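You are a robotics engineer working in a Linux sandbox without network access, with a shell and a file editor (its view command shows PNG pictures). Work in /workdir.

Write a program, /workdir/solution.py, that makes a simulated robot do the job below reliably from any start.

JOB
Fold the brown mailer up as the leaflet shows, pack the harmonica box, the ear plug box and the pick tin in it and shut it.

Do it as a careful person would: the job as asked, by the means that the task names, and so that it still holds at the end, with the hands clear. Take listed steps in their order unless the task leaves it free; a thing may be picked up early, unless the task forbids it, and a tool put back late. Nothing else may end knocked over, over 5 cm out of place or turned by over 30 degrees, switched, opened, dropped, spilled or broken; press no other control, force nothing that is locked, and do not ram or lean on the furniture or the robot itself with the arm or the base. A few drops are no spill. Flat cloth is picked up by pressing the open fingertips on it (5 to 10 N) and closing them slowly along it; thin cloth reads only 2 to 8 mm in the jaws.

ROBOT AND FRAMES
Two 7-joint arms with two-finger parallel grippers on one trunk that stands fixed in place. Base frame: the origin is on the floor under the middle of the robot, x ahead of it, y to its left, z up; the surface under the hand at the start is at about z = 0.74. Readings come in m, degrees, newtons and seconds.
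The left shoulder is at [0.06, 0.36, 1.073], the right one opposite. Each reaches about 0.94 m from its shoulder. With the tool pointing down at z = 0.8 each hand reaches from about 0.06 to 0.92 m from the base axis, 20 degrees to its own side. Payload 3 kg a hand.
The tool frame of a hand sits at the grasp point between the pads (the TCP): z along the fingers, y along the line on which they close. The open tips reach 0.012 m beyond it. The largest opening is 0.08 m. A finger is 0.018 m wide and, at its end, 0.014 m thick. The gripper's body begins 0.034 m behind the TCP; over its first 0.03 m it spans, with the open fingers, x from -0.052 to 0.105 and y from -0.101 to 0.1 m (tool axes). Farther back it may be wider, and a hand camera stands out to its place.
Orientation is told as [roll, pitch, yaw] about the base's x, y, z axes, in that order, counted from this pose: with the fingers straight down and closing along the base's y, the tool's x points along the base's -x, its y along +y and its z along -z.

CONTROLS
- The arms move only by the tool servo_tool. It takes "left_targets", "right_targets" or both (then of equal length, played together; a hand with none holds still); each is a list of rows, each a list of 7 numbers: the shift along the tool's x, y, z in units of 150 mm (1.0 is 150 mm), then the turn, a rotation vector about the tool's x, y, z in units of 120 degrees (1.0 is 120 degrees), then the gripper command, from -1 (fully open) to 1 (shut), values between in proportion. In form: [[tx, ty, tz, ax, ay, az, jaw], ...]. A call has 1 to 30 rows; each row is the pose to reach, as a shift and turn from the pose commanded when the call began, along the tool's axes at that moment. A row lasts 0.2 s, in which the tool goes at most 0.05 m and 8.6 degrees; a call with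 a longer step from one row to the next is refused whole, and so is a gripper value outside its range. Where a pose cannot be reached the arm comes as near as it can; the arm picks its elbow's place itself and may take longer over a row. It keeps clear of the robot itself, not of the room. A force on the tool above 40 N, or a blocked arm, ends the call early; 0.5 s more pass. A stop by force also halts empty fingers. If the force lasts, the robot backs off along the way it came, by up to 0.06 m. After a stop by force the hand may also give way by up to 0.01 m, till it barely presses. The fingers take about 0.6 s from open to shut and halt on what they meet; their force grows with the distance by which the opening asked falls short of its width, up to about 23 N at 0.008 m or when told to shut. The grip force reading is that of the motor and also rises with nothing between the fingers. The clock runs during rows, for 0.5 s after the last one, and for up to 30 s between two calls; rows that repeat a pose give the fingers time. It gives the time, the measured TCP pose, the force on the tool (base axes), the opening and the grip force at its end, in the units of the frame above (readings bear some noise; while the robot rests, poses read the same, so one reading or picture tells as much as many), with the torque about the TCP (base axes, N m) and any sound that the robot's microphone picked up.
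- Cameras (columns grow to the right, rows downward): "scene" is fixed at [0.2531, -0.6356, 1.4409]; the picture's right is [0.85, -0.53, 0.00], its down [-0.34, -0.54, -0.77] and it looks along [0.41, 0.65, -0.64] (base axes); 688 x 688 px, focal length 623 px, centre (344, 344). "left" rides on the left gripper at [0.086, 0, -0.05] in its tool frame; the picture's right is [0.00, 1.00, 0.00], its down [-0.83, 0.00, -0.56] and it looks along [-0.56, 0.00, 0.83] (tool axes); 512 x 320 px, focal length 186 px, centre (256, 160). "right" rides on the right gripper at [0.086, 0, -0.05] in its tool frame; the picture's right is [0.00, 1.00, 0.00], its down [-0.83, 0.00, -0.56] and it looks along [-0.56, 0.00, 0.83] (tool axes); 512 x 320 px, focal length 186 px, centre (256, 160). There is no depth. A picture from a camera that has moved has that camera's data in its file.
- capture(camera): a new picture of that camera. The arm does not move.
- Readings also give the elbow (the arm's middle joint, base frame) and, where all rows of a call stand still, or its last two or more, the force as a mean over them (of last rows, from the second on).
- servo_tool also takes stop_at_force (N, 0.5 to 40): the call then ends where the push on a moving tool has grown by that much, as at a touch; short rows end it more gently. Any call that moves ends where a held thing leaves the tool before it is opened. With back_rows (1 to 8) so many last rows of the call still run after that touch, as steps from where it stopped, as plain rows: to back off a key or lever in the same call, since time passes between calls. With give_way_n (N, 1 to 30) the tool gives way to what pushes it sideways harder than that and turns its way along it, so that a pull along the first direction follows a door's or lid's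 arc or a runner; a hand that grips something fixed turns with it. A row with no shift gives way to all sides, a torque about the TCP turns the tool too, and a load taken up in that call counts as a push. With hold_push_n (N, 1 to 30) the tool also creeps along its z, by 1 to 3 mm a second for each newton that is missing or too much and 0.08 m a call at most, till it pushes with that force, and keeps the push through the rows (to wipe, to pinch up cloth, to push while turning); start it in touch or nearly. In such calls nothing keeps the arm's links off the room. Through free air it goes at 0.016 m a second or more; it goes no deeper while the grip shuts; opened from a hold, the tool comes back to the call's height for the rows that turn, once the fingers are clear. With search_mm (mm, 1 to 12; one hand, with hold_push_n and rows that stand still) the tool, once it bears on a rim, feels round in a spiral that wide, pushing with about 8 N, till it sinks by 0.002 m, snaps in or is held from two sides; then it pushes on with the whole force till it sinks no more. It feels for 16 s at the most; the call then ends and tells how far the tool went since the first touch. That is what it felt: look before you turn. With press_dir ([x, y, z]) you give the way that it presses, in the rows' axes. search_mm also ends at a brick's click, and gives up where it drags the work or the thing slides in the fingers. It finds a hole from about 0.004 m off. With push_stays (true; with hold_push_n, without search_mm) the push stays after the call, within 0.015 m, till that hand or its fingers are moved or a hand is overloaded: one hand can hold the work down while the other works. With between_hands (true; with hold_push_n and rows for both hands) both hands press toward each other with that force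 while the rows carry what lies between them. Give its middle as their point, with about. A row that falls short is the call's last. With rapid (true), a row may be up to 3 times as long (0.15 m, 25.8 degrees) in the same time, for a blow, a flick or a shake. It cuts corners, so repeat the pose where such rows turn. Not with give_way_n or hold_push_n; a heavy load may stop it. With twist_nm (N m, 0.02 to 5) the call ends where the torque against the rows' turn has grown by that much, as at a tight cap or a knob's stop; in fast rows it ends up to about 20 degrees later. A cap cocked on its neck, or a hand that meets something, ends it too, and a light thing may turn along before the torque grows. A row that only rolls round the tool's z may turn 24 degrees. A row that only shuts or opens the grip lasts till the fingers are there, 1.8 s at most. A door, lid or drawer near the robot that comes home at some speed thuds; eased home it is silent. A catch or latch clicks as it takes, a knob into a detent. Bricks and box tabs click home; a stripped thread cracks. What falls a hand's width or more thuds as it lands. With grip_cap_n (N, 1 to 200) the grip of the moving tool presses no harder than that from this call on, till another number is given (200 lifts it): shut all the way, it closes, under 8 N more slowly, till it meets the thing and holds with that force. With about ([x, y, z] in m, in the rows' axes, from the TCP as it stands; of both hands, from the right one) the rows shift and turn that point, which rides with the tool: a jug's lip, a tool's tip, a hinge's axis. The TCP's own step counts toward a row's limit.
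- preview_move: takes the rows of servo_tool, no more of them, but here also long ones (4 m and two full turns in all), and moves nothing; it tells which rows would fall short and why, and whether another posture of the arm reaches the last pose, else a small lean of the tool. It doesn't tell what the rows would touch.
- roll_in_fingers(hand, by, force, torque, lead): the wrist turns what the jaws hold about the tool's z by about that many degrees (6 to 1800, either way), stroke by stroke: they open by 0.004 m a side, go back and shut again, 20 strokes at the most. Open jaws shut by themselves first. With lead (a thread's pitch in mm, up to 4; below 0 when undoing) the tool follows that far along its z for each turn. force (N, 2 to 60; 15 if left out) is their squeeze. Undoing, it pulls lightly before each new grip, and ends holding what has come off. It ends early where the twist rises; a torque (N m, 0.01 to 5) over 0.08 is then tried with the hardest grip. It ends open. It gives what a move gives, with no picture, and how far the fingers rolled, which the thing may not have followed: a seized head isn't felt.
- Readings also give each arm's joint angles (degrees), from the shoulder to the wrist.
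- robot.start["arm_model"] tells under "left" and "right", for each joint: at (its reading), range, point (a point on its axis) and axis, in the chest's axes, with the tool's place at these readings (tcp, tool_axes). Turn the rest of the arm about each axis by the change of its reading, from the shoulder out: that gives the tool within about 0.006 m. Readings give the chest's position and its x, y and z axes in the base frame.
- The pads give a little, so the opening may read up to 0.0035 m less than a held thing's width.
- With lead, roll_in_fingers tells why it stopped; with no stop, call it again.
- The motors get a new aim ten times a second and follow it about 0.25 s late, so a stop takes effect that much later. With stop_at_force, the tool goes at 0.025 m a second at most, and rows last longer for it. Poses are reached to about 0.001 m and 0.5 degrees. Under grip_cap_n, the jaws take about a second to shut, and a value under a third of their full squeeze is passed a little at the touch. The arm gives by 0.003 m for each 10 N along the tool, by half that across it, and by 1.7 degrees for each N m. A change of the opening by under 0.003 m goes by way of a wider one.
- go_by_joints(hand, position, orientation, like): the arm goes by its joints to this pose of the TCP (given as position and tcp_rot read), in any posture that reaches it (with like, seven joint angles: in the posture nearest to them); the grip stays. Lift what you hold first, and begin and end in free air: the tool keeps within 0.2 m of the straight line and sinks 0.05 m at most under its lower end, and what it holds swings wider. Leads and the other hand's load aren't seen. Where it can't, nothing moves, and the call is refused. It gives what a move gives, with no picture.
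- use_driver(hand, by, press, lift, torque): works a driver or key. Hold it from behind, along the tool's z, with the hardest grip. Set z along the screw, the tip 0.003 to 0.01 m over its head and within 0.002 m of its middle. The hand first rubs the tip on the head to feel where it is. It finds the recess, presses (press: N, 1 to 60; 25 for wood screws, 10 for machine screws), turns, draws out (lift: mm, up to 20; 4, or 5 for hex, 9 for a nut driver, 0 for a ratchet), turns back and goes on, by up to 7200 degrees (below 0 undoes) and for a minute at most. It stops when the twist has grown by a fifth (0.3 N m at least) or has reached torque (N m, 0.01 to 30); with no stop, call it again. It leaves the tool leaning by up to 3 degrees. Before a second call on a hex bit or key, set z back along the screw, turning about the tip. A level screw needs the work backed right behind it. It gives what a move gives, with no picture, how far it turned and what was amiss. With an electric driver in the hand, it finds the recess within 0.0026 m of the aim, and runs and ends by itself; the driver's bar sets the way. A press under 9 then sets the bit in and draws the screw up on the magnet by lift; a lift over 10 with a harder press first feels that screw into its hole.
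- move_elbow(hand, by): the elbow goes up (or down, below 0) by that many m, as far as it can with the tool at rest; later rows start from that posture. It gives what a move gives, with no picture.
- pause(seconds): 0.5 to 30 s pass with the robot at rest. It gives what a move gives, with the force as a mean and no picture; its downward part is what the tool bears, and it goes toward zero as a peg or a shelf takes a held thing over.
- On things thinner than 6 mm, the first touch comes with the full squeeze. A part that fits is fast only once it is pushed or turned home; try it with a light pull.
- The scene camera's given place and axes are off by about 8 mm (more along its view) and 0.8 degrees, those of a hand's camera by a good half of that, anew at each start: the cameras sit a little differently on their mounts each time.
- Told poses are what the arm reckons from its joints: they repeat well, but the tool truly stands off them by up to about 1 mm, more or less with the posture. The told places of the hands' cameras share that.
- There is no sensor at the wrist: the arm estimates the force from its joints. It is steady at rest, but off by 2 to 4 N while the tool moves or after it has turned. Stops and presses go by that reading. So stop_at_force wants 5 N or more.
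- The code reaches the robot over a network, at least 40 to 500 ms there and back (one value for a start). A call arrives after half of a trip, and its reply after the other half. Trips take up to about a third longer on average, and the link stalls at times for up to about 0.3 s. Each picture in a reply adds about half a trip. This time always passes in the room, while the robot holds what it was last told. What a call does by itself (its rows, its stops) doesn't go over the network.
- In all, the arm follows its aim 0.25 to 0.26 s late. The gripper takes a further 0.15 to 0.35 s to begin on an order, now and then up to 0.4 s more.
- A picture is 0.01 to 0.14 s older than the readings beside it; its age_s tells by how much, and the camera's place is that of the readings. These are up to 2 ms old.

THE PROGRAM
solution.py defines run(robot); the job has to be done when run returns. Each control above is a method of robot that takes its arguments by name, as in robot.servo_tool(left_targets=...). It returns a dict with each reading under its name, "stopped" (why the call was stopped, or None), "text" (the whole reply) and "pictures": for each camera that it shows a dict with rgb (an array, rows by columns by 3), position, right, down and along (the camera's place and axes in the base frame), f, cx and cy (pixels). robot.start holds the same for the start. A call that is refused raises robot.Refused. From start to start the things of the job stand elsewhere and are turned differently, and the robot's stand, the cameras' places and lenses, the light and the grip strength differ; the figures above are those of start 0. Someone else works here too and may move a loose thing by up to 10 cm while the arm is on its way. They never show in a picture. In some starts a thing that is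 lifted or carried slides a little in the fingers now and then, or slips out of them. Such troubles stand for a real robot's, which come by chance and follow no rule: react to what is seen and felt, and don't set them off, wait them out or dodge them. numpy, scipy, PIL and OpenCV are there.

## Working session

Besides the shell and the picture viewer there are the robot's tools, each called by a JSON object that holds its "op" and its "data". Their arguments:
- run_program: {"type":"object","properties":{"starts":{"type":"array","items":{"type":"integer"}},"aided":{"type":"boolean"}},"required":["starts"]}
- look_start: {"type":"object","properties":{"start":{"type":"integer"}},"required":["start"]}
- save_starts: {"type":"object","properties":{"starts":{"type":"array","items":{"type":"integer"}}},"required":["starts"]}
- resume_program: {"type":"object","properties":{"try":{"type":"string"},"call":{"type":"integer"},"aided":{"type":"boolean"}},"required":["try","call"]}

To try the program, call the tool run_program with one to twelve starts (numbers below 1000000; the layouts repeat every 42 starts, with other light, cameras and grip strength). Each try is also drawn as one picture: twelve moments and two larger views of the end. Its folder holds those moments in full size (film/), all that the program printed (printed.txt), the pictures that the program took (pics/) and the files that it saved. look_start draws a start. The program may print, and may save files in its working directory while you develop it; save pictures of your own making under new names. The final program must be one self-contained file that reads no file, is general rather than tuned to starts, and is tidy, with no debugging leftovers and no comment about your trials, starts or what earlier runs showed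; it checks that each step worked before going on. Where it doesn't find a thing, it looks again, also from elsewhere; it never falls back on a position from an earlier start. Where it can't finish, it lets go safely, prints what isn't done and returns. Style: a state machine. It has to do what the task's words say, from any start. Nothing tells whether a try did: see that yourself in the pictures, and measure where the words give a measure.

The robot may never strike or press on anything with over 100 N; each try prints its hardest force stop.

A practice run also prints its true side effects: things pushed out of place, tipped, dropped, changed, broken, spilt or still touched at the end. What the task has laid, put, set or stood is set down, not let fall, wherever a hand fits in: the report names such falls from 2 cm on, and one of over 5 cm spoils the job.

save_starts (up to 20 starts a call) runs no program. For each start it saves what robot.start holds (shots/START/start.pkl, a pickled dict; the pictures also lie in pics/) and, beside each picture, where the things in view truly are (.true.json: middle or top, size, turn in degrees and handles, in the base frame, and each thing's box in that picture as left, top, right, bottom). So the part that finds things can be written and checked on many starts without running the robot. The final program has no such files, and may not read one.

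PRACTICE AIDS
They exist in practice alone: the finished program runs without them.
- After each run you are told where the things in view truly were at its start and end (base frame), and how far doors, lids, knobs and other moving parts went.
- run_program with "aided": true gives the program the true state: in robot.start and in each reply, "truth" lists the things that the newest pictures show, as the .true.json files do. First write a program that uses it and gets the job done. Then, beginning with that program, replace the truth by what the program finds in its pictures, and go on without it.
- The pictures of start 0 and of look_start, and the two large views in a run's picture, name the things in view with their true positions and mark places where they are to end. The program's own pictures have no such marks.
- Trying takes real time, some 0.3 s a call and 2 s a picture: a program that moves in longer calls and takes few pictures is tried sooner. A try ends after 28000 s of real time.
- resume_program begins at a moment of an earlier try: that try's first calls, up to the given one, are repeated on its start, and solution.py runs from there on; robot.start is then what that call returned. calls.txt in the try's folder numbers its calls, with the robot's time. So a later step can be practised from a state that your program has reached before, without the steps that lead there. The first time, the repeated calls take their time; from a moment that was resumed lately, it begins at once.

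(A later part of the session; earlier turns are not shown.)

```bash
cd /workdir && cat src/g_plan.py src/h_job.py
```

```text
# ---------------------------------------------------------------- finding room

RIGHT_SHOULDER, RIGHT_REACH = np.array([60.0, -360.0]), 785.0


def leaflet_points(corner):
    """The sloping face and the left end of the leaflet's stand at the back of the table."""
    face = [(345 + 0.53 * z, -y, z) for z in range(0, 270, 15) for y in range(430, 870, 15)]
    end = [(x, -430, z) for z in range(0, 270, 15) for x in range(345, 550, 15) if x > 345 + 0.53 * z]
    return np.array(face + end) + (*corner, TABLE)


def thing_points(things):
    """Points all over the tops of the things."""
    grid = np.array([(x, y, 1) for x in np.linspace(-0.5, 0.5, 7) for y in (-0.5, 0, 0.5)])
    return np.vstack([np.zeros((0, 3))] + [Frame(*pose).to_base(grid * THINGS[name].size)
                                           for name, pose in things.items()])


def hand_clearance(way, points):
    inside = (points - way.place) @ way.axes
    low, high = hand_boxes(way.gap).transpose(1, 0, 2)[:, :, None]
    return np.maximum(low - inside, inside - high).max(2).min()


class Room:
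    """Where the open blank can lie and be slid without pushing anything."""

    def __init__(self, corner, things):
        self.corner = corner
        foot = [(x, -430) for x in range(345, 550, 15)] + [(345, -y) for y in range(430, 700, 15)]
        self.points = np.vstack([corner + foot, thing_points(things)[:, :2]]) @ (1, 1j)
        air = (BLANK.map[::BLANK.SCALE, ::BLANK.SCALE] == 255).astype(np.uint8)
        self.distance = (cv2.distanceTransform(air, cv2.DIST_L2, 5)
                         - cv2.distanceTransform(1 - air, cv2.DIST_L2, 5))

    def clearance(self, poses):
        seen = (self.points - (poses[..., :2] @ (1, 1j))[..., None]) \
            * np.exp(-1j * np.radians(poses[..., 2:]))
        i, j = (np.clip(v + BLANK.BORDER, 0, len(self.distance) - 1).astype(int)
                for v in (seen.real, seen.imag))
        return self.distance[i, j].min(-1)

    def work_place(self):
        """The pose for folding: on the table, with room around it, and in reach of both hands."""
        poses = np.array([(x, y, 0) for x in self.corner[0] + np.arange(100, 260, 5)
                          for y in self.corner[1] - np.arange(150, 300, 5)])
        reach = np.linalg.norm(poses[:, :2] - (50, 28) - RIGHT_SHOULDER, axis=1)
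        room = self.clearance(poses)
        cost = (np.linalg.norm(poses[:, :2] - (492, 260), axis=1) + 2 * np.maximum(40 - room, 0)
                + 5 * np.maximum(8 - room, 0) + 20 * np.maximum(reach - RIGHT_REACH, 0))
        return poses[np.argmin(cost)]

    def path(self, start, goal, grip_y):
        """Poses from start to goal, by way of the detour that keeps best clear."""
        detours = np.random.default_rng(0).normal(size=(300, 1, 3)) * (50, 60, 15)
        detours[0] = 0
        share = np.linspace(0, 1, 25)[:, None]
        poses = start + (goal - start) * share + detours * np.sin(np.pi * share)
        hand = poses[..., :2] @ (1, 1j) + (-70 + 1j * grip_y) * np.exp(1j * np.radians(poses[..., 2]))
        faults = (np.maximum(15 - self.clearance(poses), 0)
                  + 3 * np.maximum(abs(hand - RIGHT_SHOULDER @ (1, 1j)) - RIGHT_REACH, 0)
                  + 3 * np.maximum(self.corner[0] + 80 - poses[..., 0], 0)
                  + 3 * np.maximum(poses[..., 1] - self.corner[1] + 120, 0))
        length = np.linalg.norm(np.diff(poses, axis=1) * (1, 1, 3), axis=2).sum(1)
        return poses[np.argmin(3 * faults.sum(1) + length)]


def choose_grasp(name, pose, obstacles):
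    """The waypoint to take a thing from above, and whether it takes it squarely across."""
    length, width, height = THINGS[name].size
    options = []
    for skew, gap in ((0, width + 24), (0, width + 12), (90, length + 14), (22, 80), (-22, 80)):
        for yaw in wrap(pose[2] + skew, 45, 180) + np.array([0, 180]):
            if gap < 83 and yaw < 200:
                way = Frame(*pose[:2], yaw).way((0, 0, height - 10), DOWN, min(gap, 80))
                options.append((min(hand_clearance(way, obstacles), 4), -len(options), way, skew))
    *_, way, skew = max(options)
    return way, skew == 0


# ---------------------------------------------------------------- the job

# Grips on the front wall: hand, Y, lean and height above the crease.  Each leaves the other hand
# the room that it needs.
SLIDING_HOLD, CROSSED_HOLD = ('right', -64, 22, 48), ('right', 64, 22, 48)
EAR_HOLDS = {RIGHT: ('left', 64, 22, 48), LEFT: ('right', -57, 32, 54)}
WALL_HOLDS = {LEFT: EAR_HOLDS[LEFT], RIGHT: ('left', 50, 35, 55)}
WING_HOLDS = {RIGHT: WALL_HOLDS[RIGHT], LEFT: ('right', -28, 3, 52)}
# Places in the box: X, Y, yaw and the height of what the thing lies on.
BERTHS = {'ear plug box': (4, 21, 0, 3), 'pick tin': (4, -28, 0, 3),
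          'harmonica box': (-6, 0, -90, 21)}
FRONT_EDGE = 73.1       # from the front crease
UP = (0, 0, 1)


class Handwork:
    """Ways of holding the mailer that several steps share."""

    def __init__(self, robot):
        self.arms = Arms(robot)
        self.eyes = Eyes(self.arms)
        self.go = self.arms.go
        self.grip = None            # the hand on the front wall
        self.presser = None         # the hand that holds the blank down

    def shifted(self, hand, shift, **pace):
        return Way(self.arms.aim[hand].place + self.eyes.frame.turn @ shift, **pace)

    def park(self, side, axes=None):
        axes = from_side(side, 15) if axes is None else axes
        self.go(hand_on(side), self.eyes.frame.way((-30 + 40 * side, 240 * side, 190), axes),
                free=True)

    def press(self, hand, x, y, axes, gap, depth):
        """Hold the blank down; the arm's own give sets the force."""
        def tips(z, **pace):
            return self.eyes.frame.touch((x, y, 3 + z), UP, axes, gap, **pace)

        self.go(hand, tips(110), tips(8, step=25), free=True)
        down = tips(-depth, step=1.5)
        self.presser = hand
        self.go(hand, tips(1.5, step=3), down._replace(place=down.place - (depth / 4, 0, 0)))
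        if self.arms.lag(hand)[2] < 1.5:
            raise Trouble('the hand does not bear on the blank')

    def stop_pressing(self, height=120):
        hand, self.presser = self.presser, None
        if hand:
            self.go(hand, self.shifted(hand, (0, 0, 10), step=5),
                    self.shifted(hand, (0, 0, height), step=30), free=True)

    def has_card(self, hand):
        return 1.2 < self.arms.width(hand) < 7

    def holds_front(self, hold):
        """Whether that grip is on, and the wall has not slid in it."""
        if not self.grip or self.grip.hold != hold or not self.has_card(self.grip.hand):
            return False
        spot = (-49, self.grip.y, 0)
        return np.linalg.norm(self.grip.frame.to_base(spot) - self.eyes.frame.to_base(spot)) < 7

    def hold_front(self, hold, upright=True):
        """Take the front wall; only then does the other hand let go of the mailer."""
        if self.holds_front(hold):
            return
        hand = hold[0]
        if self.grip and self.grip.hand == hand:
            self.release_front()
        elif upright:
            self.park(np.sign(hold[1]))
        for _ in range(3):
            angle = self.eyes.measure('front', self.eyes.state['front'], 40, [hand])
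            grip = FrontGrip(hold, self.eyes.frame, 87 if upright else np.clip(angle, 62, 87))
            astride = grip.way(angle, 50, upright=True, step=15)
            above = Way(astride.place - 60 * astride.axes[:, 2], astride.axes, 50)
            self.go(hand, above, astride, free=True)
            self.go(hand, grip.way(angle, 22, upright=True, rows=2),
                    grip.way(gap=12, step=6, rows=3), grip.way(gap=0, rows=2))
            if self.has_card(hand):
                self.release_front()
                self.stop_pressing()
                self.grip, self.eyes.state['front'] = grip, grip.angle
                return
            self.go(hand, Way(gap=50, rows=3), above._replace(step=15), free=True)
        raise Trouble('the front wall cannot be taken hold of')

    def release_front(self):
        grip, self.grip = self.grip, None
        if grip:
            self.go(grip.hand, Way(gap=50, rows=3), grip.way(out=60, step=15), free=True)

    def bear_down(self, angle=87):
        """Set the held front wall at that angle, and press the floor on the table with it."""
        grip = self.grip
        self.go(grip.hand, *[grip.way(a, lift=-5, step=6) for a in span(grip.angle, angle, 6)])
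        grip.angle = self.eyes.state['front'] = angle

    def slide(self, poses, spare=()):
        """Slide the held mailer through the poses.  Tells whether it arrived."""
        grip, ways = self.grip, []
        for pose in poses:
            grip.frame = Frame(*pose)
            ways.append(grip.way(lift=1, step=14, turn=4))
        self.go(grip.hand, *ways, grip.way())
        self.eyes.state.update(zip(POSE, poses[-1]))
        self.eyes.locate(spare=spare)
        return (abs(self.eyes.frame.pose - poses[-1]) < (12, 12, 4)).all()

    def let_go(self):
        """Take both hands off the work."""
        self.release_front()
        self.stop_pressing()
        for hand in HANDS:
            place, axes, gap = self.arms.aim[hand][:3]
            back = place - 50 * axes[:, 2]
            self.go(hand, Way(gap=min(max(gap, self.arms.width(hand) + 10), 80), rows=3),
                    Way(back, step=10), Way(np.r_[back[:2], max(back[2], TABLE + 260)], step=25))


class Folding(Handwork):
    """The steps that make a box of the blank.  Each tells whether it worked."""

    def __init__(self, robot):
        super().__init__(robot)
        self.survey_eyes = cycle([(430, 220, 1130), (480, 120, 1160), (400, 300, 1160)])
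        self.pry_heights = cycle([1.5, 0.7, 2.2, 0.0])

    def survey(self):
        self.stop_pressing()
        self.go('right', Way(self.arms.aim['right'].place.clip((0, -999, TABLE + 150), None)),
                Way(RIGHT_REST.place))
        self.arms.set_posture('right', RIGHT_REST, RIGHT_POSTURE)
        return self.eyes.survey(next(self.survey_eyes))

    def pry_side(self):
        """The side of the blank from which the right hand comes at its front edge."""
        return RIGHT if self.eyes.state['yaw'] < 56 else LEFT

    def at_front_edge(self, out, z, y, lean=14, **pace):
        """The low corner of the shut fingers' outer face, that far out from the front crease."""
        axes = from_side(np.sign(y), lean)
        corner = (8.7, 12.8 * np.sign(axes[0, 1]), 12)
        return self.eyes.frame.way((-49 - out, y, z), axes, 0, corner, **pace)

    def on_front_wall(self, angle, radius, dz, y, lean=14, **pace):
        out, z = radius * unit(angle) + 1.5 * unit(angle - 90)
        return self.at_front_edge(out, z + 1.5 + dz, y, lean, **pace)

    def make_room(self):
        """Push the blank on by its front edge if the leaflet is in the way of the prying hand."""
        frame, leaflet = self.eyes.frame, leaflet_points(self.eyes.table_corner)
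        way = self.at_front_edge(FRONT_EDGE + 9, 0, 80 * self.pry_side())
        push = next((push for push in range(0, 120, 10)
                     if hand_clearance(way, leaflet - push * frame.turn[:, 0]) > 12), 120)
        if not push:
            return True

        def tips(x, z, **pace):
            return frame.way((x - 57.7 - FRONT_EDGE, 5, z), rz(180) @ DOWN, 80, **pace)

        self.go('left', Way(self.arms.aim['left'].place + (-60, 150, 80)))
        self.go('right', tips(60, 130), tips(-8, 40), tips(-8, 8, step=15), free=True)
        self.go('right', tips(-6, 1.5, step=1.5), tips(push + 15, 1.5, step=6),
                tips(push + 5, 10, step=6), tips(push + 5, 130), free=True)
        return 'survey'

    def pry_front(self):
        """Hold the floor down, press a fingertip against the front edge and lift it by friction."""
        side, frame = self.pry_side(), self.eyes.frame
        y, z, radius = 17 * side, next(self.pry_heights), FRONT_EDGE - 4
        if not self.presser:
            self.go('right', frame.way((-150, 150 * side, 130), from_side(side, 14), 0))
            self.press('left', 26, -48 * side, rz(-25 * side) @ ry(22) @ rz(-179) @ DOWN, 50, 8)
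        self.go('right', self.at_front_edge(FRONT_EDGE + 9, 35, 60 * side), free=True)
        self.eyes.locate(spare=['right'])
        if np.linalg.norm(self.eyes.frame.pose - frame.pose) > 12:
            return 'survey'
        self.go('right', self.at_front_edge(FRONT_EDGE + 9, 30, y),
                self.at_front_edge(FRONT_EDGE + 9, 6, y, step=15), free=True)
        self.go('right', self.at_front_edge(FRONT_EDGE + 7, 3.5, y, step=3),
                self.at_front_edge(FRONT_EDGE + 3, z, y, step=1),
                self.at_front_edge(radius, z, y, step=1))
        y += self.arms.lag('right') @ frame.turn[:, 1]
        self.go('right', *[self.on_front_wall(a, radius - a / 25, z, y) for a in span(0, 36, 2.5)])
        self.go('right', self.on_front_wall(36, FRONT_EDGE + 8, z, y, step=5),
                self.at_front_edge(FRONT_EDGE + 9, 25, y, step=10),
                self.at_front_edge(FRONT_EDGE + 9, 20, 80 * side), free=True)
        return self.eyes.measure('front', 9, 0, ['right']) > 5

    def fold_front(self):
        """Push the front wall up and past upright, and wait there till the crease has set."""
        y, radius = 80 * self.pry_side(), FRONT_EDGE - 3
        rest = max(self.eyes.state['front'], 12)
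        low = 3 + radius * (sind(rest) - sind(12))
        self.go('right', self.at_front_edge(FRONT_EDGE + 9, low + 17, y),
                self.at_front_edge(FRONT_EDGE + 7, low, y, step=6),
                self.at_front_edge(radius * cosd(rest) - 0.5, low, y, step=2),
                *[self.at_front_edge(radius * cosd(a), 3 + radius * (sind(a) - sind(12)), y)
                  for a in span(rest, max(rest, 45), 4)])
        self.go('right', self.on_front_wall(55, FRONT_EDGE, -14, y, 18, step=5),
                self.on_front_wall(70, FRONT_EDGE, -16, y, 22, step=6),
                *[self.on_front_wall(a, 56, 0, y, 22, step=7) for a in span(90, 120, 8)])
        self.arms.wait(4)
        self.go('right', *[self.on_front_wall(a, 58, 0, y, 22, step=10) for a in span(120, 90, 12)],
                self.at_front_edge(70, 60, y, 22, step=10),
                self.at_front_edge(70, 100, y, 22, step=20), free=True)
        angle = self.eyes.measure('front', 67, 0, ['right'])
        return 'pry up the front wall' if angle < 5 else angle > 55

    def turn_to_robot(self):
        """A blank that lies crosswise is turned round far enough for the usual grip."""
        if self.pry_side() == RIGHT:
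            return True
        room = Room(self.eyes.table_corner, self.eyes.things)
        self.hold_front(CROSSED_HOLD, upright=False)
        self.stand_by(room.work_place())
        self.slide(room.path(self.grip.frame.pose, room.work_place() + (15, -10, 45), self.grip.y))
        self.release_front()
        self.go('right', Way(RIGHT_REST.place))
        self.arms.set_posture('right', RIGHT_REST, RIGHT_POSTURE)
        self.go('right', self.at_front_edge(70, 110, -80, 22), free=True)
        return self.pry_side() == RIGHT

    def stand_by(self, place):
        self.go('left', Frame(*place).way((30, 230, 210), rz(-120) @ DOWN), free=True)

    def slide_to_work_place(self):
        room = Room(self.eyes.table_corner, self.eyes.things)
        self.hold_front(SLIDING_HOLD, upright=False)
        self.stand_by(room.work_place())
        return self.slide(room.path(self.grip.frame.pose, room.work_place(), self.grip.y), ['left'])

    def crease_back(self):
        """Hold the back wall down and rock the floor up, so that the lid then stands off."""
        self.hold_front(SLIDING_HOLD, upright=False)

        def rock(start, end, step):
            self.go('right', *[self.grip.way(self.grip.angle - 0.48 * a, rock=a,
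                                             step=step if a > 3 else 3) for a in span(start, end, 6)])

        self.press('left', 98, 62, ry(20) @ rx(-18) @ rz(-179) @ DOWN, 0, 6)
        rock(0, 66, 8)
        self.arms.wait(5)
        rock(66, 38, 10)
        self.stop_pressing(90)
        self.go('left', self.shifted('left', (-40, 200, 60)), free=True)
        rock(38, 0, 10)
        return self.eyes.measure('back', 27, 0, ['left']) > 18

    def under_lid(self, angle, axes, y=55, off=22, radius=183, **pace):
        """The shut fingers across the outside of the lid, with the back wall at that angle."""
        x, z = radius * unit(angle) + off * unit(angle - 90)
        return self.eyes.frame.way((49 + x, y, 1.5 + z), axes, 0, **pace)

    def raise_back(self):
        """Reach under the lid and swing it over with the back wall."""
        axes, angle = rz(8) @ from_side(LEFT, 55, 1), self.eyes.state['back']
        self.go('left', self.eyes.frame.way((150, 220, 150), axes, 0),
                self.under_lid(angle, axes, 130, 20, 195),
                self.under_lid(angle, axes, 85, 34, 195, step=15),
                self.under_lid(angle, axes, 55, 34, 195, step=10),
                self.under_lid(angle + 3, axes, radius=195, step=10),
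                self.under_lid(max(angle + 3, 45), axes, radius=195, step=15), free=True)
        if not self.presser:
            self.release_front()
            self.press('right', -6, -196, from_side(RIGHT, 10), 56, 9)
            self.eyes.locate({'back': 40, 'tilt': 2})
            self.eyes.state['tilt'] = 0.0
        self.go('left', *[self.under_lid(a, axes, radius=np.interp(a, (30, 90), (195, 183)), step=20)
                          for a in span(48, 142, 8)])
        self.arms.wait(3)
        self.go('left', *[self.under_lid(a, axes, step=30) for a in span(142, 66, 10)],
                self.under_lid(66, axes, 200), free=True)
        return self.eyes.measure('back', 73, 20, ['left']) > 55

    def set_back(self):
        """Press the back wall right down, so that it springs back only as far as upright."""
        frame, axes = self.eyes.frame, rz(-172) @ DOWN

        def push(angle, lean, step):
            x, z = 58 * unit(angle) + 1.5 * unit(angle - 90)
            return frame.way((49 + x, 20, 1.5 + z), ry(lean) @ axes, 0, (-8.7, 0, 12), step=step)

        self.go('left', frame.way((170, 240, 190), rz(-40) @ DOWN),
                frame.way((190, 200, 150), ry(10) @ axes), frame.way((180, 20, 62), ry(15) @ axes),
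                free=True)
        self.go('left', push(90, 20, 20), push(110, 20, 10), push(135, 5, 8),
                *[push(a, 0, 3) for a in span(140, 158, 6)])
        self.arms.wait(7)
        self.go('left', push(135, 0, 8), push(110, 15, 12), push(90, 20, 12),
                frame.way((150, 20, 80), ry(15) @ axes, step=15),
                frame.way((160, 240, 190), rz(-120) @ DOWN), free=True)
        self.eyes.state.update({'front': 55, 'left back ear': -35, 'right back ear': -35})
        return self.eyes.measure('back', 94, 60, ['left']) > 84

    def fold_front_ear(self, side):
        hand, axes = hand_on(side), from_side(side, 20)
        self.hold_front(EAR_HOLDS[side])
        self.bear_down()
        self.eyes.locate(spare=[hand])

        def sweep(angle, radius=33, z=42, step=8):
            y, x = radius * unit(angle)
            return self.eyes.frame.way((x - 49, side * (84.8 + y), z), axes, 0, step=step)

        self.go(hand, sweep(-55, 45, 110, 40), sweep(-55, 45, step=20), free=True)
        self.go(hand, *[sweep(a) for a in span(-30, 120, 13)])
        self.arms.wait(6)
        self.go(hand, sweep(100), sweep(70), sweep(40), sweep(30, 40, 110, 20), free=True)
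        return self.eyes.measure(hand + ' front ear', 87, 0, [hand]) > 68

    def fold_back_ear(self, side):
        hand, axes, frame = hand_on(side), from_side(side, 75, 1), self.eyes.frame
        slant = 43 / np.tan(np.radians(self.eyes.state['back']))

        def pad(x, y, gap, z=43, **pace):
            point = (0, np.sign(axes[0, 1]) * gap / 2, 12)
            return frame.way((x, side * y, z), axes, gap, point, **pace)

        def sweep(angle, step):
            y, x = np.interp(angle, (0, 90, 150), (37, 33, 27)) * unit(angle)
            x += np.interp(angle, (85, 110), (0, 13.5)) - slant * np.interp(angle, (60, 100), (0, 0.7))
            return pad(49 - x, 84.8 + y, np.interp(angle, (0, 65), (64, 0)), step=step)

        behind = 79 + 1.2 * slant
        self.go(hand, frame.way((-40, side * 220, 190), from_side(side, 15)),
                frame.way((-30, side * 220, 190), from_side(side, 15, 1)), pad(30, 190, 64, 103),
                pad(behind, 157, 64, step=25), pad(behind, 117, 64, step=10), free=True)
        self.go(hand, *[sweep(a, 8) for a in span(0, 155, 10.5)])
        self.arms.wait(5)
        self.go(hand, *[sweep(a, 10) for a in span(155, 95, 15)], pad(0, 125, 0, step=12),
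                pad(-10, 200, 0, 103), free=True)
        self.eyes.state['back'] = min(self.eyes.state['back'], 82)
        return self.eyes.measure(hand + ' back ear', 85, -35, [hand]) > 68

    def straighten_back(self):
        """The side walls only roll home over the ears of an upright back wall."""
        axes = from_side(LEFT, 60, 1)
        self.go('left', self.under_lid(68, axes, 200, 35), self.under_lid(68, axes, off=35, step=25),
                free=True)
        self.go('left', *[self.under_lid(a, axes, step=12) for a in span(68, 93, 8)])
        self.go('left', self.under_lid(88, axes, step=3), self.under_lid(80, axes, step=15),
                self.under_lid(80, axes, 200))
        self.park(LEFT, DOWN)
        return self.eyes.measure('back', 90, 70, ['left']) > 85

    def beside_wall(self, side, y, z, gap=0, **pace):
        """The outer face of the inner finger, leaning in at a side wall."""
        point = (0, -side * (gap / 2 + 13.5 if gap else 12.8), 12)
        return self.eyes.frame.way((-8, side * y, z), rx(-side * 28) @ DOWN, gap, point, **pace)

    def astride_wall(self, side, z, gap, lean=0, **pace):
        """The fingers astride a side wall, with the outer pad against it."""
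        point = (0, side * max(gap, 9) / 2, 12)
        return self.eyes.frame.way((-8, side * 89.7, z), rx(-side * lean) @ DOWN, gap, point, **pace)

    def raise_side_wall(self, side):
        """Roll the floor to lift the strip's end, reach under it and stand it up."""
        hand, grip, pivot = hand_on(side), self.grip, -135 if side == LEFT else 90
        self.go(hand, self.beside_wall(side, 262, 150), self.beside_wall(side, 262, 32, step=25),
                free=True)
        self.go(grip.hand, grip.way(), grip.rolled(16 * side, pivot, turn=3))
        self.go(hand, self.beside_wall(side, 218, 32, step=10))
        self.go(grip.hand, grip.way(turn=3), grip.way(lift=-5, step=2))
        arc = ((28, 0), (36, 0), (45, 10), (55, 20), (65, 34), (75, 34), (86, 34))
        self.go(hand, *[self.beside_wall(side, 79.2 + 151 * cosd(a), 151 * sind(a) - 18, gap, step=10)
                        for a, gap in arc])
        self.bear_down(90)
        return self.eyes.measure(hand + ' outer', 84, 0) > 60

    def roll_side_wall(self, side):
        """Roll the strip over the ears, squeeze it double and press its tab into the slot."""
        hand, clicks = hand_on(side), self.arms.clicks
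        self.bear_down()
        self.hold_front(WALL_HOLDS[side])
        self.bear_down()
        self.park(side, DOWN)
        if not self.raise_side_wall(side):
            return False
        roll = [(88.2, 74.6) + 33 * unit(90 + a) + 1.5 * unit(a) for a in span(0, 100, 14)]
        self.go(hand, self.beside_wall(side, 94, 108, 34, step=8),
                *[self.beside_wall(side, y, z, 34, step=4) for y, z in roll])
        astride = partial(self.astride_wall, side)
        down = ((55, 34, 22), (50, 32, 14), (44, 30, 6), (38, 28, 0), (38, 20, 0))
        self.go(hand, *[astride(*stage, step=3, turn=4, rows=3) for stage in down])
        self.go(hand, *[astride(z, gap, rows=4) for z, gap in ((41, 15), (44, 12), (47, 9), (50, 6))],
                Way(gap=0, rows=2))
        self.go(hand, astride(44, 0, step=3), astride(44, 13, rows=3))
        self.go(hand, astride(35, 13, step=3))
        self.go(hand, astride(31, 0, step=4, rows=3))
        for z in (26, 23, 21, 19.5):
            self.go(hand, astride(z, 0, step=1.5))
            if self.arms.clicks > clicks:
                break
        self.go(hand, astride(29, 0, step=3), Way(gap=30, rows=3), astride(110, 30, step=20),
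                free=True)
        if self.arms.clicks == clicks:
            raise Trouble(f'the tab of the {hand} wall has not clicked home')
        self.eyes.state.update({hand + ' outer': 90, hand + ' top': 82, hand + ' inner': 98,
                                hand + ' front ear': 89, hand + ' back ear': 89})
        return True

    def fold_wing(self, side):
        """Sweep the wing in, and pinch it nearly flat on the lid till the crease has set."""
        hand, axes = hand_on(side), from_side(side, 80)
        self.bear_down()
        self.hold_front(WING_HOLDS[side])
        self.bear_down()
        self.eyes.locate(spare=[hand])
        frame = self.eyes.frame

        def pad(x, y, **pace):
            return frame.way((x, side * y, 127), axes, 80, (0, -np.sign(axes[0, 1]) * 40, 12), **pace)

        def sweep(angle):
            y, x = np.interp(angle, (0, 90, 150), (50, 46, 38)) * unit(angle)
            hinge = np.interp(angle, (80, 130), (48, 56)) + np.interp(angle, (80, 100), (13.5, 0))
            return pad(hinge - x, 77.2 + y, step=12)

        self.go(hand, frame.way((20, side * 200, 170), from_side(side, 40), 80), pad(88, 170),
                pad(88, 127, step=15), free=True)
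        self.go(hand, *[sweep(a) for a in span(0, 125, 11)])
        self.go(hand, *[frame.way((46, side * y, 127), axes, gap, rows=2)
                        for y, gap in ((52, 60), (46, 40), (43, 28), (43, 17))])
        self.arms.wait(8)
        self.go(hand, Way(gap=80, rows=2), frame.way((15, side * 43, 127), axes, step=12),
                frame.way((15, side * 150, 127), axes, step=25), free=True)
        return self.eyes.measure(hand + ' wing', 93, 0, [hand]) > 82

    def open_lid(self):
        """Take the lid back by its flap, out of the way; this creases the flap too."""
        frame = self.eyes.frame

        def flap(lid, radius=49, gap=None, **pace):
            x, z = (49, 1.5 + radius) + 73.1 * unit(86) + 94.5 * unit(90 + lid)
            return frame.way((x, 36, z), from_side(LEFT, 24), gap, **pace)

        self.go('left', frame.way((0, 240, 260), from_side(LEFT, 15, 0)),
                frame.way((50, 160, 290), from_side(LEFT, 22), 70), flap(0, 100), flap(0, step=20),
                free=True)
        self.go('left', flap(0, gap=0, rows=2))
        self.go('left', *[flap(a, step=15) for a in span(0, -120, 8)])
        self.arms.wait(6)
        self.go('left', *[flap(a, step=15) for a in span(-120, -80, 9)])
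        self.go('left', flap(-80, gap=50, rows=2), flap(-80, 130, step=20),
                frame.way((140, 250, 220), from_side(LEFT, 22)), free=True)
        self.eyes.state.update(flap=76, back=86)
        return self.eyes.measure('lid', -70, -90, ['left']) < -45
```

```bash
cd /workdir && cat src/i_pack.py src/c_vision.py src/d_search.py
```

```text
class Packing(Folding):
    """The steps that fill and shut the box."""

    def __init__(self, robot):
        super().__init__(robot)
        self.packed = []

    def turn_box(self):
        """Turn the box's front to the right hand and its lid to the left one."""
        self.hold_front(WING_HOLDS[LEFT])
        x = max(510, self.eyes.table_corner[0] + 105)
        farthest = RIGHT_SHOULDER[1] + np.sqrt(RIGHT_REACH ** 2 - (x + 28 - RIGHT_SHOULDER[0]) ** 2)
        y = min(max([200] + [pose[1] + 170 for pose in self.eyes.things.values()]), farthest)
        if not self.slide(np.linspace(self.grip.frame.pose, (x, y, 85), 25), ['left']):
            return False
        self.release_front()
        self.go('right', self.shifted('right', (-60, 0, 90)), free=True)
        return True

    def obstacles(self, name):
        others = {other: pose for other, pose in self.eyes.things.items() if other != name}
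        return np.vstack([leaflet_points(self.eyes.table_corner), thing_points(others),
                          BLANK.edges(self.eyes.state)[0]])

    def pick_up(self, name):
        """Take the thing, looking at it on the way down.  Gives the grasp, or None."""
        pose, width = self.eyes.find(name), THINGS[name].size[1]
        grasp, square = choose_grasp(name, pose, self.obstacles(name))

        def above(height, **pace):
            return grasp._replace(place=grasp.place + (0, 0, height), **pace)

        self.go('right', above(130))
        for height, pace in ((70, 30), (20, 15)):
            view, = self.eyes.look(right=above(height, step=pace))
            seen = find_thing(view, self.eyes.state, name)
            if seen is None or np.linalg.norm(seen[:2] - pose[:2]) > 12:
                self.go('right', above(130), free=True)
                return None
        grasp = grasp._replace(place=np.r_[seen[:2], grasp.place[2]])
        self.go('right', above(14, step=6), above(0, step=4), Way(gap=0, rows=2))
        held = self.arms.width('right')
        if held < width - 6 or square and held > width + 3:
            self.go('right', Way(gap=grasp.gap, rows=2), above(130, step=25), free=True)
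            return None
        self.go('right', above(10, gap=0, step=5))
        return grasp, square

    def set_down_in_the_open(self, name, grasp):
        """Move a thing that could not be taken squarely to where it can."""
        skew = wrap(self.eyes.things[name][2] - lean_and_yaw('right', grasp.axes)[2], 45, 180)
        spots = [Way(np.r_[self.eyes.table_corner[0] + x, self.eyes.state['y'] - y, grasp.place[2]],
                     rz(wrap(-skew, 45, 180)) @ DOWN, 80)
                 for x in (90, 150, 210) for y in (150, 190, 230)]
        obstacles = self.obstacles(name)
        place, axes = max(spots, key=lambda spot: np.linalg.norm((obstacles - spot.place)[:, :2],
                                                                 axis=1).min())[:2]
        self.go('right', Way(grasp.place + (0, 0, 32), step=15), Way(place + (0, 0, 32), axes, step=25),
                Way(place + (0, 0, 8), step=12), Way(place, step=3), Way(gap=80, rows=2),
                Way(place + (0, 0, 130)), free=True)
        self.eyes.things[name] = np.r_[place[:2], 0]

    def lay_in_box(self, name):
        """Carry the held thing over the box, see how it sits in the fingers, and set it down."""
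        x, y, yaw, base = BERTHS[name]
        _, width, height = THINGS[name].size
        axes = rz(yaw) @ DOWN
        self.go('right', Way(np.r_[self.arms.aim['right'].place[:2], TABLE + 125]),
                self.eyes.frame.way((x, y, 115), axes, step=30), free=True)
        if abs(self.arms.width('right') - width) > 6:
            return
        self.eyes.locate(spare=['left'])
        frame, (tcp, tool) = self.eyes.frame, self.arms.pose('right')
        seen = find_thing(self.eyes.views[1], self.eyes.state, name, tcp[2] - TABLE - 2 - height)
        if seen is not None:
            x, y = (x, y) - np.clip((seen[:2] - tcp[:2]) @ tool[:2, 0], -15, 15) * axes[:2, 0]
        lowest = max(base + height - 9, 42 if yaw else 32)      # the hand's body clears the walls
        self.go('right', frame.way((x, y, 95), axes, step=15), frame.way((x, y, lowest), axes, step=8))
        self.go('right', Way(gap=width + 7, rows=3), frame.way((x, y, 60), axes, step=10),
                frame.way((x, y, 110), axes))

    def lies_in_box(self, name):
        frame, axes = self.eyes.frame, rz(BERTHS[name][2]) @ ry(18) @ DOWN
        view, = self.eyes.look(right=camera_at(frame.to_base((-35, 20, 230)), frame.turn @ axes, gap=80))
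        pose = find_thing(view, self.eyes.state, name, BERTHS[name][3])
        return pose is not None and (abs((pose[:2] - frame.pose[:2]) @ frame.turn[:2, :2]) < (40, 70)).all()

    def pack(self, name):
        taken = self.pick_up(name)
        if not taken:
            return False
        grasp, square = taken
        if not square:
            self.set_down_in_the_open(name, grasp)
            return False
        self.lay_in_box(name)
        return self.lies_in_box(name)

    def shut_lid(self):
        """The left hand brings the lid over; the right one steadies the box, then tucks the flap."""
        self.eyes.locate(spare=HANDS)
        frame, hinge, level = self.eyes.frame, np.array([48, 74.6]), ry(-80) @ rz(180) @ DOWN

        def across(v, y=0):
            return np.array([v[0], y, v[1]])

        def on_lid(lid, lean=65, radius=76, off=0, **pace):
            place = hinge + radius * unit(90 + lid) + (1.5 + off) * unit(lid)
            return frame.touch(across(place, 15), across(unit(lid)), ry(lean) @ DOWN, 60, **pace)

        def in_front(x, z, **pace):
            return frame.touch((x, -15, z), (-1, 0, 0), level, 60, **pace)

        def on_flap(lid, slope, radius, **pace):
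            normal = unit(180 - slope)
            place = hinge + 94.5 * unit(90 + lid) + radius * unit(270 - slope) + 1.5 * normal
            return frame.touch(across(place, -15), across(normal), level, 60, **pace)

        self.arms.move({'left': [frame.way((200, 0, 220), ry(20) @ DOWN), on_lid(-97, 75, 160),
                                 on_lid(-97, 75, 86, step=15)],
                        'right': [frame.way((-150, 0, 150), ry(-20) @ rz(90) @ DOWN),
                                  in_front(-90, 100), in_front(-41, 92, step=15)]}, free=True)
        self.go('right', in_front(-41, 84, step=4), in_front(-41, 77.5, step=1.5),
                in_front(-37, 77.5, step=1.5))
        self.go('left', *[on_lid(a, np.interp(a, (-40, 30), (75, 65)),
                                 np.interp(a, (-70, -30), (86, 76)), step=12) for a in span(-97, 38, 7.6)])
        self.arms.wait(3)
        self.go('right', in_front(-38, 85, step=3), in_front(-100, 88, step=20), in_front(-100, 150),
                on_flap(38, 88, 50, step=20),
                *[on_flap(38, a, np.interp(a, (5, 75), (34, 50)), step=8) for a in span(75, 5, 12)])
        lids = span(38, 61, 3)
        self.arms.move({'left': [on_lid(a) for a in lids],
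                        'right': [on_flap(a, 5, np.interp(a, (40, 61), (34, 24))) for a in lids]})
        self.go('right', in_front(-70, 100, step=10), in_front(-130, 130), free=True)
        self.go('left', *[on_lid(a, np.interp(a, (61, 75), (65, 20)), step=4) for a in span(61, 86, 4)],
                on_lid(90, 20, off=-6, step=1.5))
        self.arms.wait(6)
        self.go('left', on_lid(90, 20, off=10, step=3), on_lid(90, 20, 20, 100), free=True)
        self.eyes.state.update(flap=92, back=90, front=84)
        return self.eyes.measure('lid', 88, 30, HANDS) > 80


# ---------------------------------------------------------------- the state machine

def states_of(job):
    """The states in their order: what each does, and how often it may be entered."""
    states = {'survey': (job.survey, 5),
              'make room at the front edge': (job.make_room, 4),
              'pry up the front wall': (job.pry_front, 6),
              'fold the front wall': (job.fold_front, 4),
              'turn the blank to the robot': (job.turn_to_robot, 3),
              'slide the blank into place': (job.slide_to_work_place, 4),
              'crease the back wall': (job.crease_back, 3),
              'raise the back wall': (job.raise_back, 3),
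              'set the back wall': (job.set_back, 3)}
    for side in (RIGHT, LEFT):
        states[f'fold the {hand_on(side)} front ear'] = (partial(job.fold_front_ear, side), 3)
        states[f'fold the {hand_on(side)} back ear'] = (partial(job.fold_back_ear, side), 3)
    states['straighten the back wall'] = (job.straighten_back, 3)
    for side in (LEFT, RIGHT):
        states[f'roll in the {hand_on(side)} wall'] = (partial(job.roll_side_wall, side), 2)
    for side in (RIGHT, LEFT):
        states[f'fold the {hand_on(side)} wing'] = (partial(job.fold_wing, side), 3)
    states['open the lid'] = (job.open_lid, 2)
    states['turn the box'] = (job.turn_box, 3)
    for name in BERTHS:
        states[f'pack the {name}'] = (partial(job.pack, name), 7)
    states['shut the lid'] = (job.shut_lid, 1)
    return states


def run(robot):
    """A state that worked leads to the next, one that did not to itself or to the one it names."""
    job = Packing(robot)
    states = states_of(job)
    order = list(states) + ['done']
    state, visits = order[0], Counter()
    try:
        while state != 'done':
            step, limit = states[state]
            visits[state] += 1
            if visits[state] > limit:
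                raise Trouble(f'it did not work in {limit} tries')
            outcome = step()
            state = outcome if isinstance(outcome, str) else order[order.index(state) + bool(outcome)]
        print('The mailer is folded, packed and shut.')
    except Trouble as trouble:
        print(f'Stopped at "{state}": {trouble}.')
        print('Not done:', ', '.join(order[order.index(state):-1]))
        with suppress(Trouble):
            job.let_go()

# ---------------------------------------------------------------- seeing

MOUNT = {hand: [f'{hand} camera {k}' for k in ('x', 'y', 'z', 'rx', 'ry', 'rz')] for hand in HANDS}
MOUNT_DOUBT = {key: doubt for hand in HANDS
               for key, doubt in zip(MOUNT[hand], (3.5, 3.5, 5, 0.4, 0.4, 0.4))}
# Brightness, warmth and yellowness of a log colour, each scaled to the grain of a picture.
CHANNELS = np.float32([[15, 15, 15], [80, 0, -80], [-73, 140, -67]])
Fit = namedtuple('Fit', 'merit quality state doubt support')


class View:
    """A picture from a hand camera, with the places of both hands at that moment."""

    def __init__(self, hand, picture, hands):
        self.hand, self.hands = hand, hands
        self.rgb = np.asarray(picture['rgb'])
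        self.eye = np.array(picture['position']) * 1000
        self.axes = np.array([picture[k] for k in ('right', 'down', 'along')]).T
        self.focal, self.middle = picture['f'], np.array([picture['cx'], picture['cy']]) - 0.5
        self.size = np.array(self.rgb.shape[1::-1])
        self.colour = cv2.GaussianBlur(self.rgb.astype(np.float32), (0, 0), 0.6) + 8

    def camera(self, state):
        """Place and axes, corrected by what is known of the camera's mount."""
        fix = np.array([state[k] for k in MOUNT[self.hand]])
        return self.eye + self.axes @ fix[:3], self.axes @ turn_by(fix[3:])

    def project(self, state, points):
        eye, axes = self.camera(state)
        p = (points - eye) @ axes
        return self.middle + self.focal * p[..., :2] / np.maximum(p[..., 2:], 1e-3)

    def shows(self, state, points):
        """Which of the points lie in the picture and not behind a hand."""
        eye, axes = self.camera(state)
        pixel = self.project(state, points)
        seen = ((pixel > 4) & (pixel < self.size - 5)).all(1) & ((points - eye) @ axes[:, 2] > 25)
        for hand, (tcp, tool, gap) in self.hands.items():
            e, ray = (eye - tcp) @ tool, (points[seen] - eye) @ tool + 1e-9
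            boxes = hand_boxes(gap)[:4 if hand == self.hand else None] + [[-3], [3]]
            reach = (boxes[:, :, None] - e) / ray
            enter, leave = reach.min(1).max(2), reach.max(1).min(2)
            seen[seen] = ~((enter < leave) & (enter < 1) & (leave > 0)).any(0)
        return seen

    def steps_near(self, pixel, tangent, reach=30):
        """Sharp colour steps beside edge points: offsets in pixels, and strengths from 0 to 1."""
        normal = tangent[:, ::-1] * [-1, 1]
        offsets = np.arange(-reach - 2, reach + 3)
        grid = (pixel[:, None, None] + normal[:, None, None] * offsets[:, None, None]
                + tangent[:, None, None] * np.linspace(-3, 3, 5)[:, None]).astype(np.float32)
        patch = cv2.remap(self.colour, grid.reshape(len(pixel), -1, 2), None, cv2.INTER_LINEAR,
                          borderMode=cv2.BORDER_REPLICATE).reshape(*grid.shape[:3], 3)
        line = patch.mean(2)
        level = cv2.blur(line, (7, 1))[:, 1:-1]
        across = np.linalg.norm(((line[:, 2:] - line[:, :-2]) / level) @ CHANNELS.T, axis=2)
        along = np.linalg.norm(((patch[:, 1:-1, -1] - patch[:, 1:-1, 0]) / level) @ CHANNELS.T,
                               axis=2) / 3
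        before, here, after = across[:, :-2], across[:, 1:-1], across[:, 2:]
        floor = cv2.erode(across, np.ones((1, 7))) + 0.7 * along
        height = np.maximum(across - floor, 0)[:, 1:-1] * ((here > before) & (here >= after))
        shift = 0.5 * (after - before) / np.maximum(2 * here - before - after, 1e-3)
        rival = 0.3 * cv2.dilate(height, np.ones((1, 9))) + 2.0
        strength = height ** 2 / (height ** 2 + rival ** 2)
        best = np.argsort(-strength, axis=1)[:, :10]
        return (np.take_along_axis(offsets[2:-2] + np.clip(shift, -0.5, 0.5), best, 1),
                np.take_along_axis(strength, best, 1))


def edge_evidence(views, state, keys):
    """For each edge point in view: its panel, how the keys move it, and the steps beside it."""
    points, along, sharp = BLANK.edges(state)
    nudged = [{**state, key: state[key] + 0.1} for key in keys]
    moved = [points if 'camera' in key else BLANK.edges(other)[0]
             for key, other in zip(keys, nudged)]
    parts = [(np.zeros(0, int), np.zeros((0, len(keys))), np.zeros((0, 10)), np.zeros((0, 10)))]
    for view in views:
        seen = sharp & view.shows(state, points)
        seen[seen] = ~BLANK.hides(state, view.camera(state)[0], points[seen])
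        pixel = view.project(state, points)
        tangent = view.project(state, points + along) - pixel
        length = np.linalg.norm(tangent, axis=1, keepdims=True)
        seen &= length[:, 0] > 0.2
        if seen.any():
            pixel, tangent = pixel[seen], tangent[seen] / length[seen]
            normal = tangent[:, ::-1] * [-1, 1]
            slope = [((view.project(other, p[seen]) - pixel) * normal).sum(1) / 0.1
                     for other, p in zip(nudged, moved)]
            parts.append((BLANK.panel[seen], np.reshape(slope, (len(keys), len(pixel))).T,
                          *view.steps_near(pixel, tangent)))
    return [np.concatenate(part) for part in zip(*parts)]


def edge_support(views, state):
    """For each panel, how well a step in the pictures backs each of its edge points in view."""
    panel, _, offset, strength = edge_evidence(views, state, [])
    backed = (strength * np.exp(-0.5 * (offset / 1.2) ** 2)).max(1, initial=0)
    return {name: backed[panel == i] for i, name in enumerate(NAMES)}


def fit_mailer(views, guess, doubt):
    """Match the model's edges to the pictures.  doubt tells how far each value may be off."""
    keys = list(doubt)
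    sigma, prior = np.array([doubt[k] for k in keys]), np.array([guess[k] for k in keys])
    state, values = dict(guess), prior.copy()
    starts = np.random.default_rng(0).normal(size=(12, len(keys))) * sigma * 1.2
    starts[0] = 0
    for blur in (0.6, 0.2, 0.05):
        _, slope, offset, strength = edge_evidence(views, state, keys)
        spread = ((slope * sigma) ** 2).sum(1)
        results = []
        for step in starts:
            for width in blur * 0.7 ** np.arange(10):
                variance = (0.6 + width ** 2 * spread)[:, None]
                near = strength * np.exp(-0.5 * (offset - (slope @ step)[:, None]) ** 2 / variance)
                weight = 0.15 * near / (near.sum(1, keepdims=True) + 0.25) / variance
                normal = (slope.T * weight.sum(1)) @ slope + np.diag(sigma ** -2.0)
                step = np.linalg.solve(normal, slope.T @ (weight * offset).sum(1)
                                       + (prior - values) / sigma ** 2)
            score = near.max(1, initial=0).sum() - (((values + step - prior) / sigma) ** 2).sum()
            results.append((score, step, normal))
        _, step, normal = max(results, key=lambda result: result[0])
        values += step
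        state.update(zip(keys, values))
        starts = starts[:4] * 0.4
    support = edge_support(views, state)
    backed = np.concatenate(list(support.values()))
    return Fit((backed - 0.25).sum(), backed.sum() / (len(backed) + 20), state,
               dict(zip(keys, np.sqrt(np.diag(np.linalg.inv(normal))))), support)


def best_of(fits):
    return max(fits, key=lambda fit: fit.merit)


CELL = 4.0
GRID_X, GRID_Y = np.arange(60, 1200, CELL), np.arange(-560, 760, CELL)
Thing = namedtuple('Thing', 'size bevel hues')
THINGS = {'ear plug box': Thing((68, 48, 18), 0, [(100, 175)]),
          'pick tin': Thing((61, 37, 17), 4, [(-15, 12), (-15, 14)]),
          'harmonica box': Thing((106, 32, 22), 0, [(205, 255), (213, 255), (217, 255)])}


def yellow_slopes(views, state):
    """A map of the table plane, seen from above: the way in which it gets more like the wood."""
    ground = np.stack(np.meshgrid(GRID_X, GRID_Y, [TABLE + 1.5], indexing='ij'), -1)[:, :, 0]
    total, count = 0.0, 0.0
    for view in views:
        pixel = view.project(state, ground).astype(np.float32)
        yellow = np.log(cv2.remap(view.colour, pixel, None, cv2.INTER_LINEAR) + 1) @ CHANNELS[2]
        slope = np.dstack(np.gradient(cv2.GaussianBlur(yellow, (0, 0), 1.2)))
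        seen = view.shows(state, ground[::3, ::3].reshape(-1, 3)).reshape(len(GRID_X[::3]), -1)
        seen = cv2.erode(cv2.resize(seen.astype(np.float32), yellow.shape[::-1]), np.ones((5, 5)))
        total += seen[..., None] * slope / (np.linalg.norm(slope, axis=2, keepdims=True) + 0.4)
        count += seen[..., None]
    return (total / np.maximum(count, 1)).astype(np.float32)


def blank_candidates(slopes, count=3):
    """The poses at which the flat blank's outline suits the map best."""
    half = 72
    cells = np.stack(np.meshgrid(*[np.arange(-half, half + 1) * CELL] * 2, indexing='ij'), -1)
    found = []
    for yaw in range(-120, 240, 4):
        card = BLANK.panel_at(cells @ rz(yaw)[:2, :2]) < 255
        outward = -np.dstack(np.gradient(cv2.GaussianBlur(card.astype(np.float32), (0, 0), 1.5)))
        _, score, _, (j, i) = cv2.minMaxLoc(cv2.matchTemplate(slopes, outward, cv2.TM_CCORR))
        found.append((score, {'x': GRID_X[i + half], 'y': GRID_Y[j + half], 'yaw': float(yaw)}))
    peaks = [b for a, b, c in zip(found[-1:] + found, found, found[1:] + found)
             if a[0] < b[0] >= c[0]]
    return [pose for _, pose in sorted(peaks, key=lambda peak: -peak[0])[:count]]


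def table_corner(slopes, state):
    """Where the table's front edge (x) and its left edge (y) run, around the mailer."""
    rise = slopes[:, GRID_Y < state['y'] + 200, 0].sum(1)
    front = GRID_X[np.argmax(rise * (GRID_X < state['x']))]
    fall = -slopes[(GRID_X > front) & (GRID_X < front + 550), :, 1].sum(0)
    return np.array([front, GRID_Y[np.argmax(fall * (GRID_Y > state['y']))]])


def thing_corners(name, pose, base=0.0):
    (length, width, height), bevel, _ = THINGS[name]
    box = np.vstack([corners((-x, -y, 0), (x, y, height))
                     for x, y in np.array([length, width]) / 2 - np.eye(2) * bevel])
    return box @ rz(pose[2]).T + (pose[0], pose[1], TABLE + base)


def find_thing(view, state, name, base=0.0):
    """x, y and yaw of a thing that lies flat at that height, from the outline of its colour."""
    length, width, height = THINGS[name].size
    hue, saturation, _ = cv2.split(cv2.cvtColor(view.colour - 8, cv2.COLOR_RGB2HSV))
    ways = unit(np.arange(0, 360, 10))
    eye, axes = view.camera(state)
    best, least = None, 0.06
    for low, high in THINGS[name].hues:
        mask = ((wrap(hue, 120) > low) & (wrap(hue, 120) < high) & (saturation > 0.2))
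        mask = cv2.morphologyEx(mask.astype(np.uint8), cv2.MORPH_CLOSE, np.ones((5, 5)))
        for contour in cv2.findContours(mask, cv2.RETR_EXTERNAL, cv2.CHAIN_APPROX_SIMPLE)[0]:
            hull = cv2.convexHull(contour)[:, 0]
            rays = np.c_[(hull - view.middle) / view.focal, np.ones(len(hull))] @ axes.T
            if cv2.contourArea(hull) < 150 or rays[:, 2].max() > -0.1:
                continue
            top = eye + rays * (TABLE + base + 0.7 * height - eye[2]) / rays[:, 2:]
            middle, sides, angle = cv2.minAreaRect(top[:, :2].astype(np.float32))
            if not (0.7 < max(sides) / length < 1.6 and 0.7 < min(sides) / width < 2.2):
                continue
            extent = (hull @ ways).max(0)

            def misfit(pose):
                pixel = view.project(state, thing_corners(name, pose, base))
                gaps = (pixel @ ways).max(0) - extent
                return gaps - np.clip(gaps.mean(), 0, 2.5)      # colour ends short of the edge

            fit = least_squares(misfit, [*middle, angle + 90 * (sides[1] > sides[0])], method='lm')
            error = np.sqrt(np.mean(fit.fun ** 2) / cv2.contourArea(hull))
            if error < least:
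                best, least = fit.x, error
    return best
```

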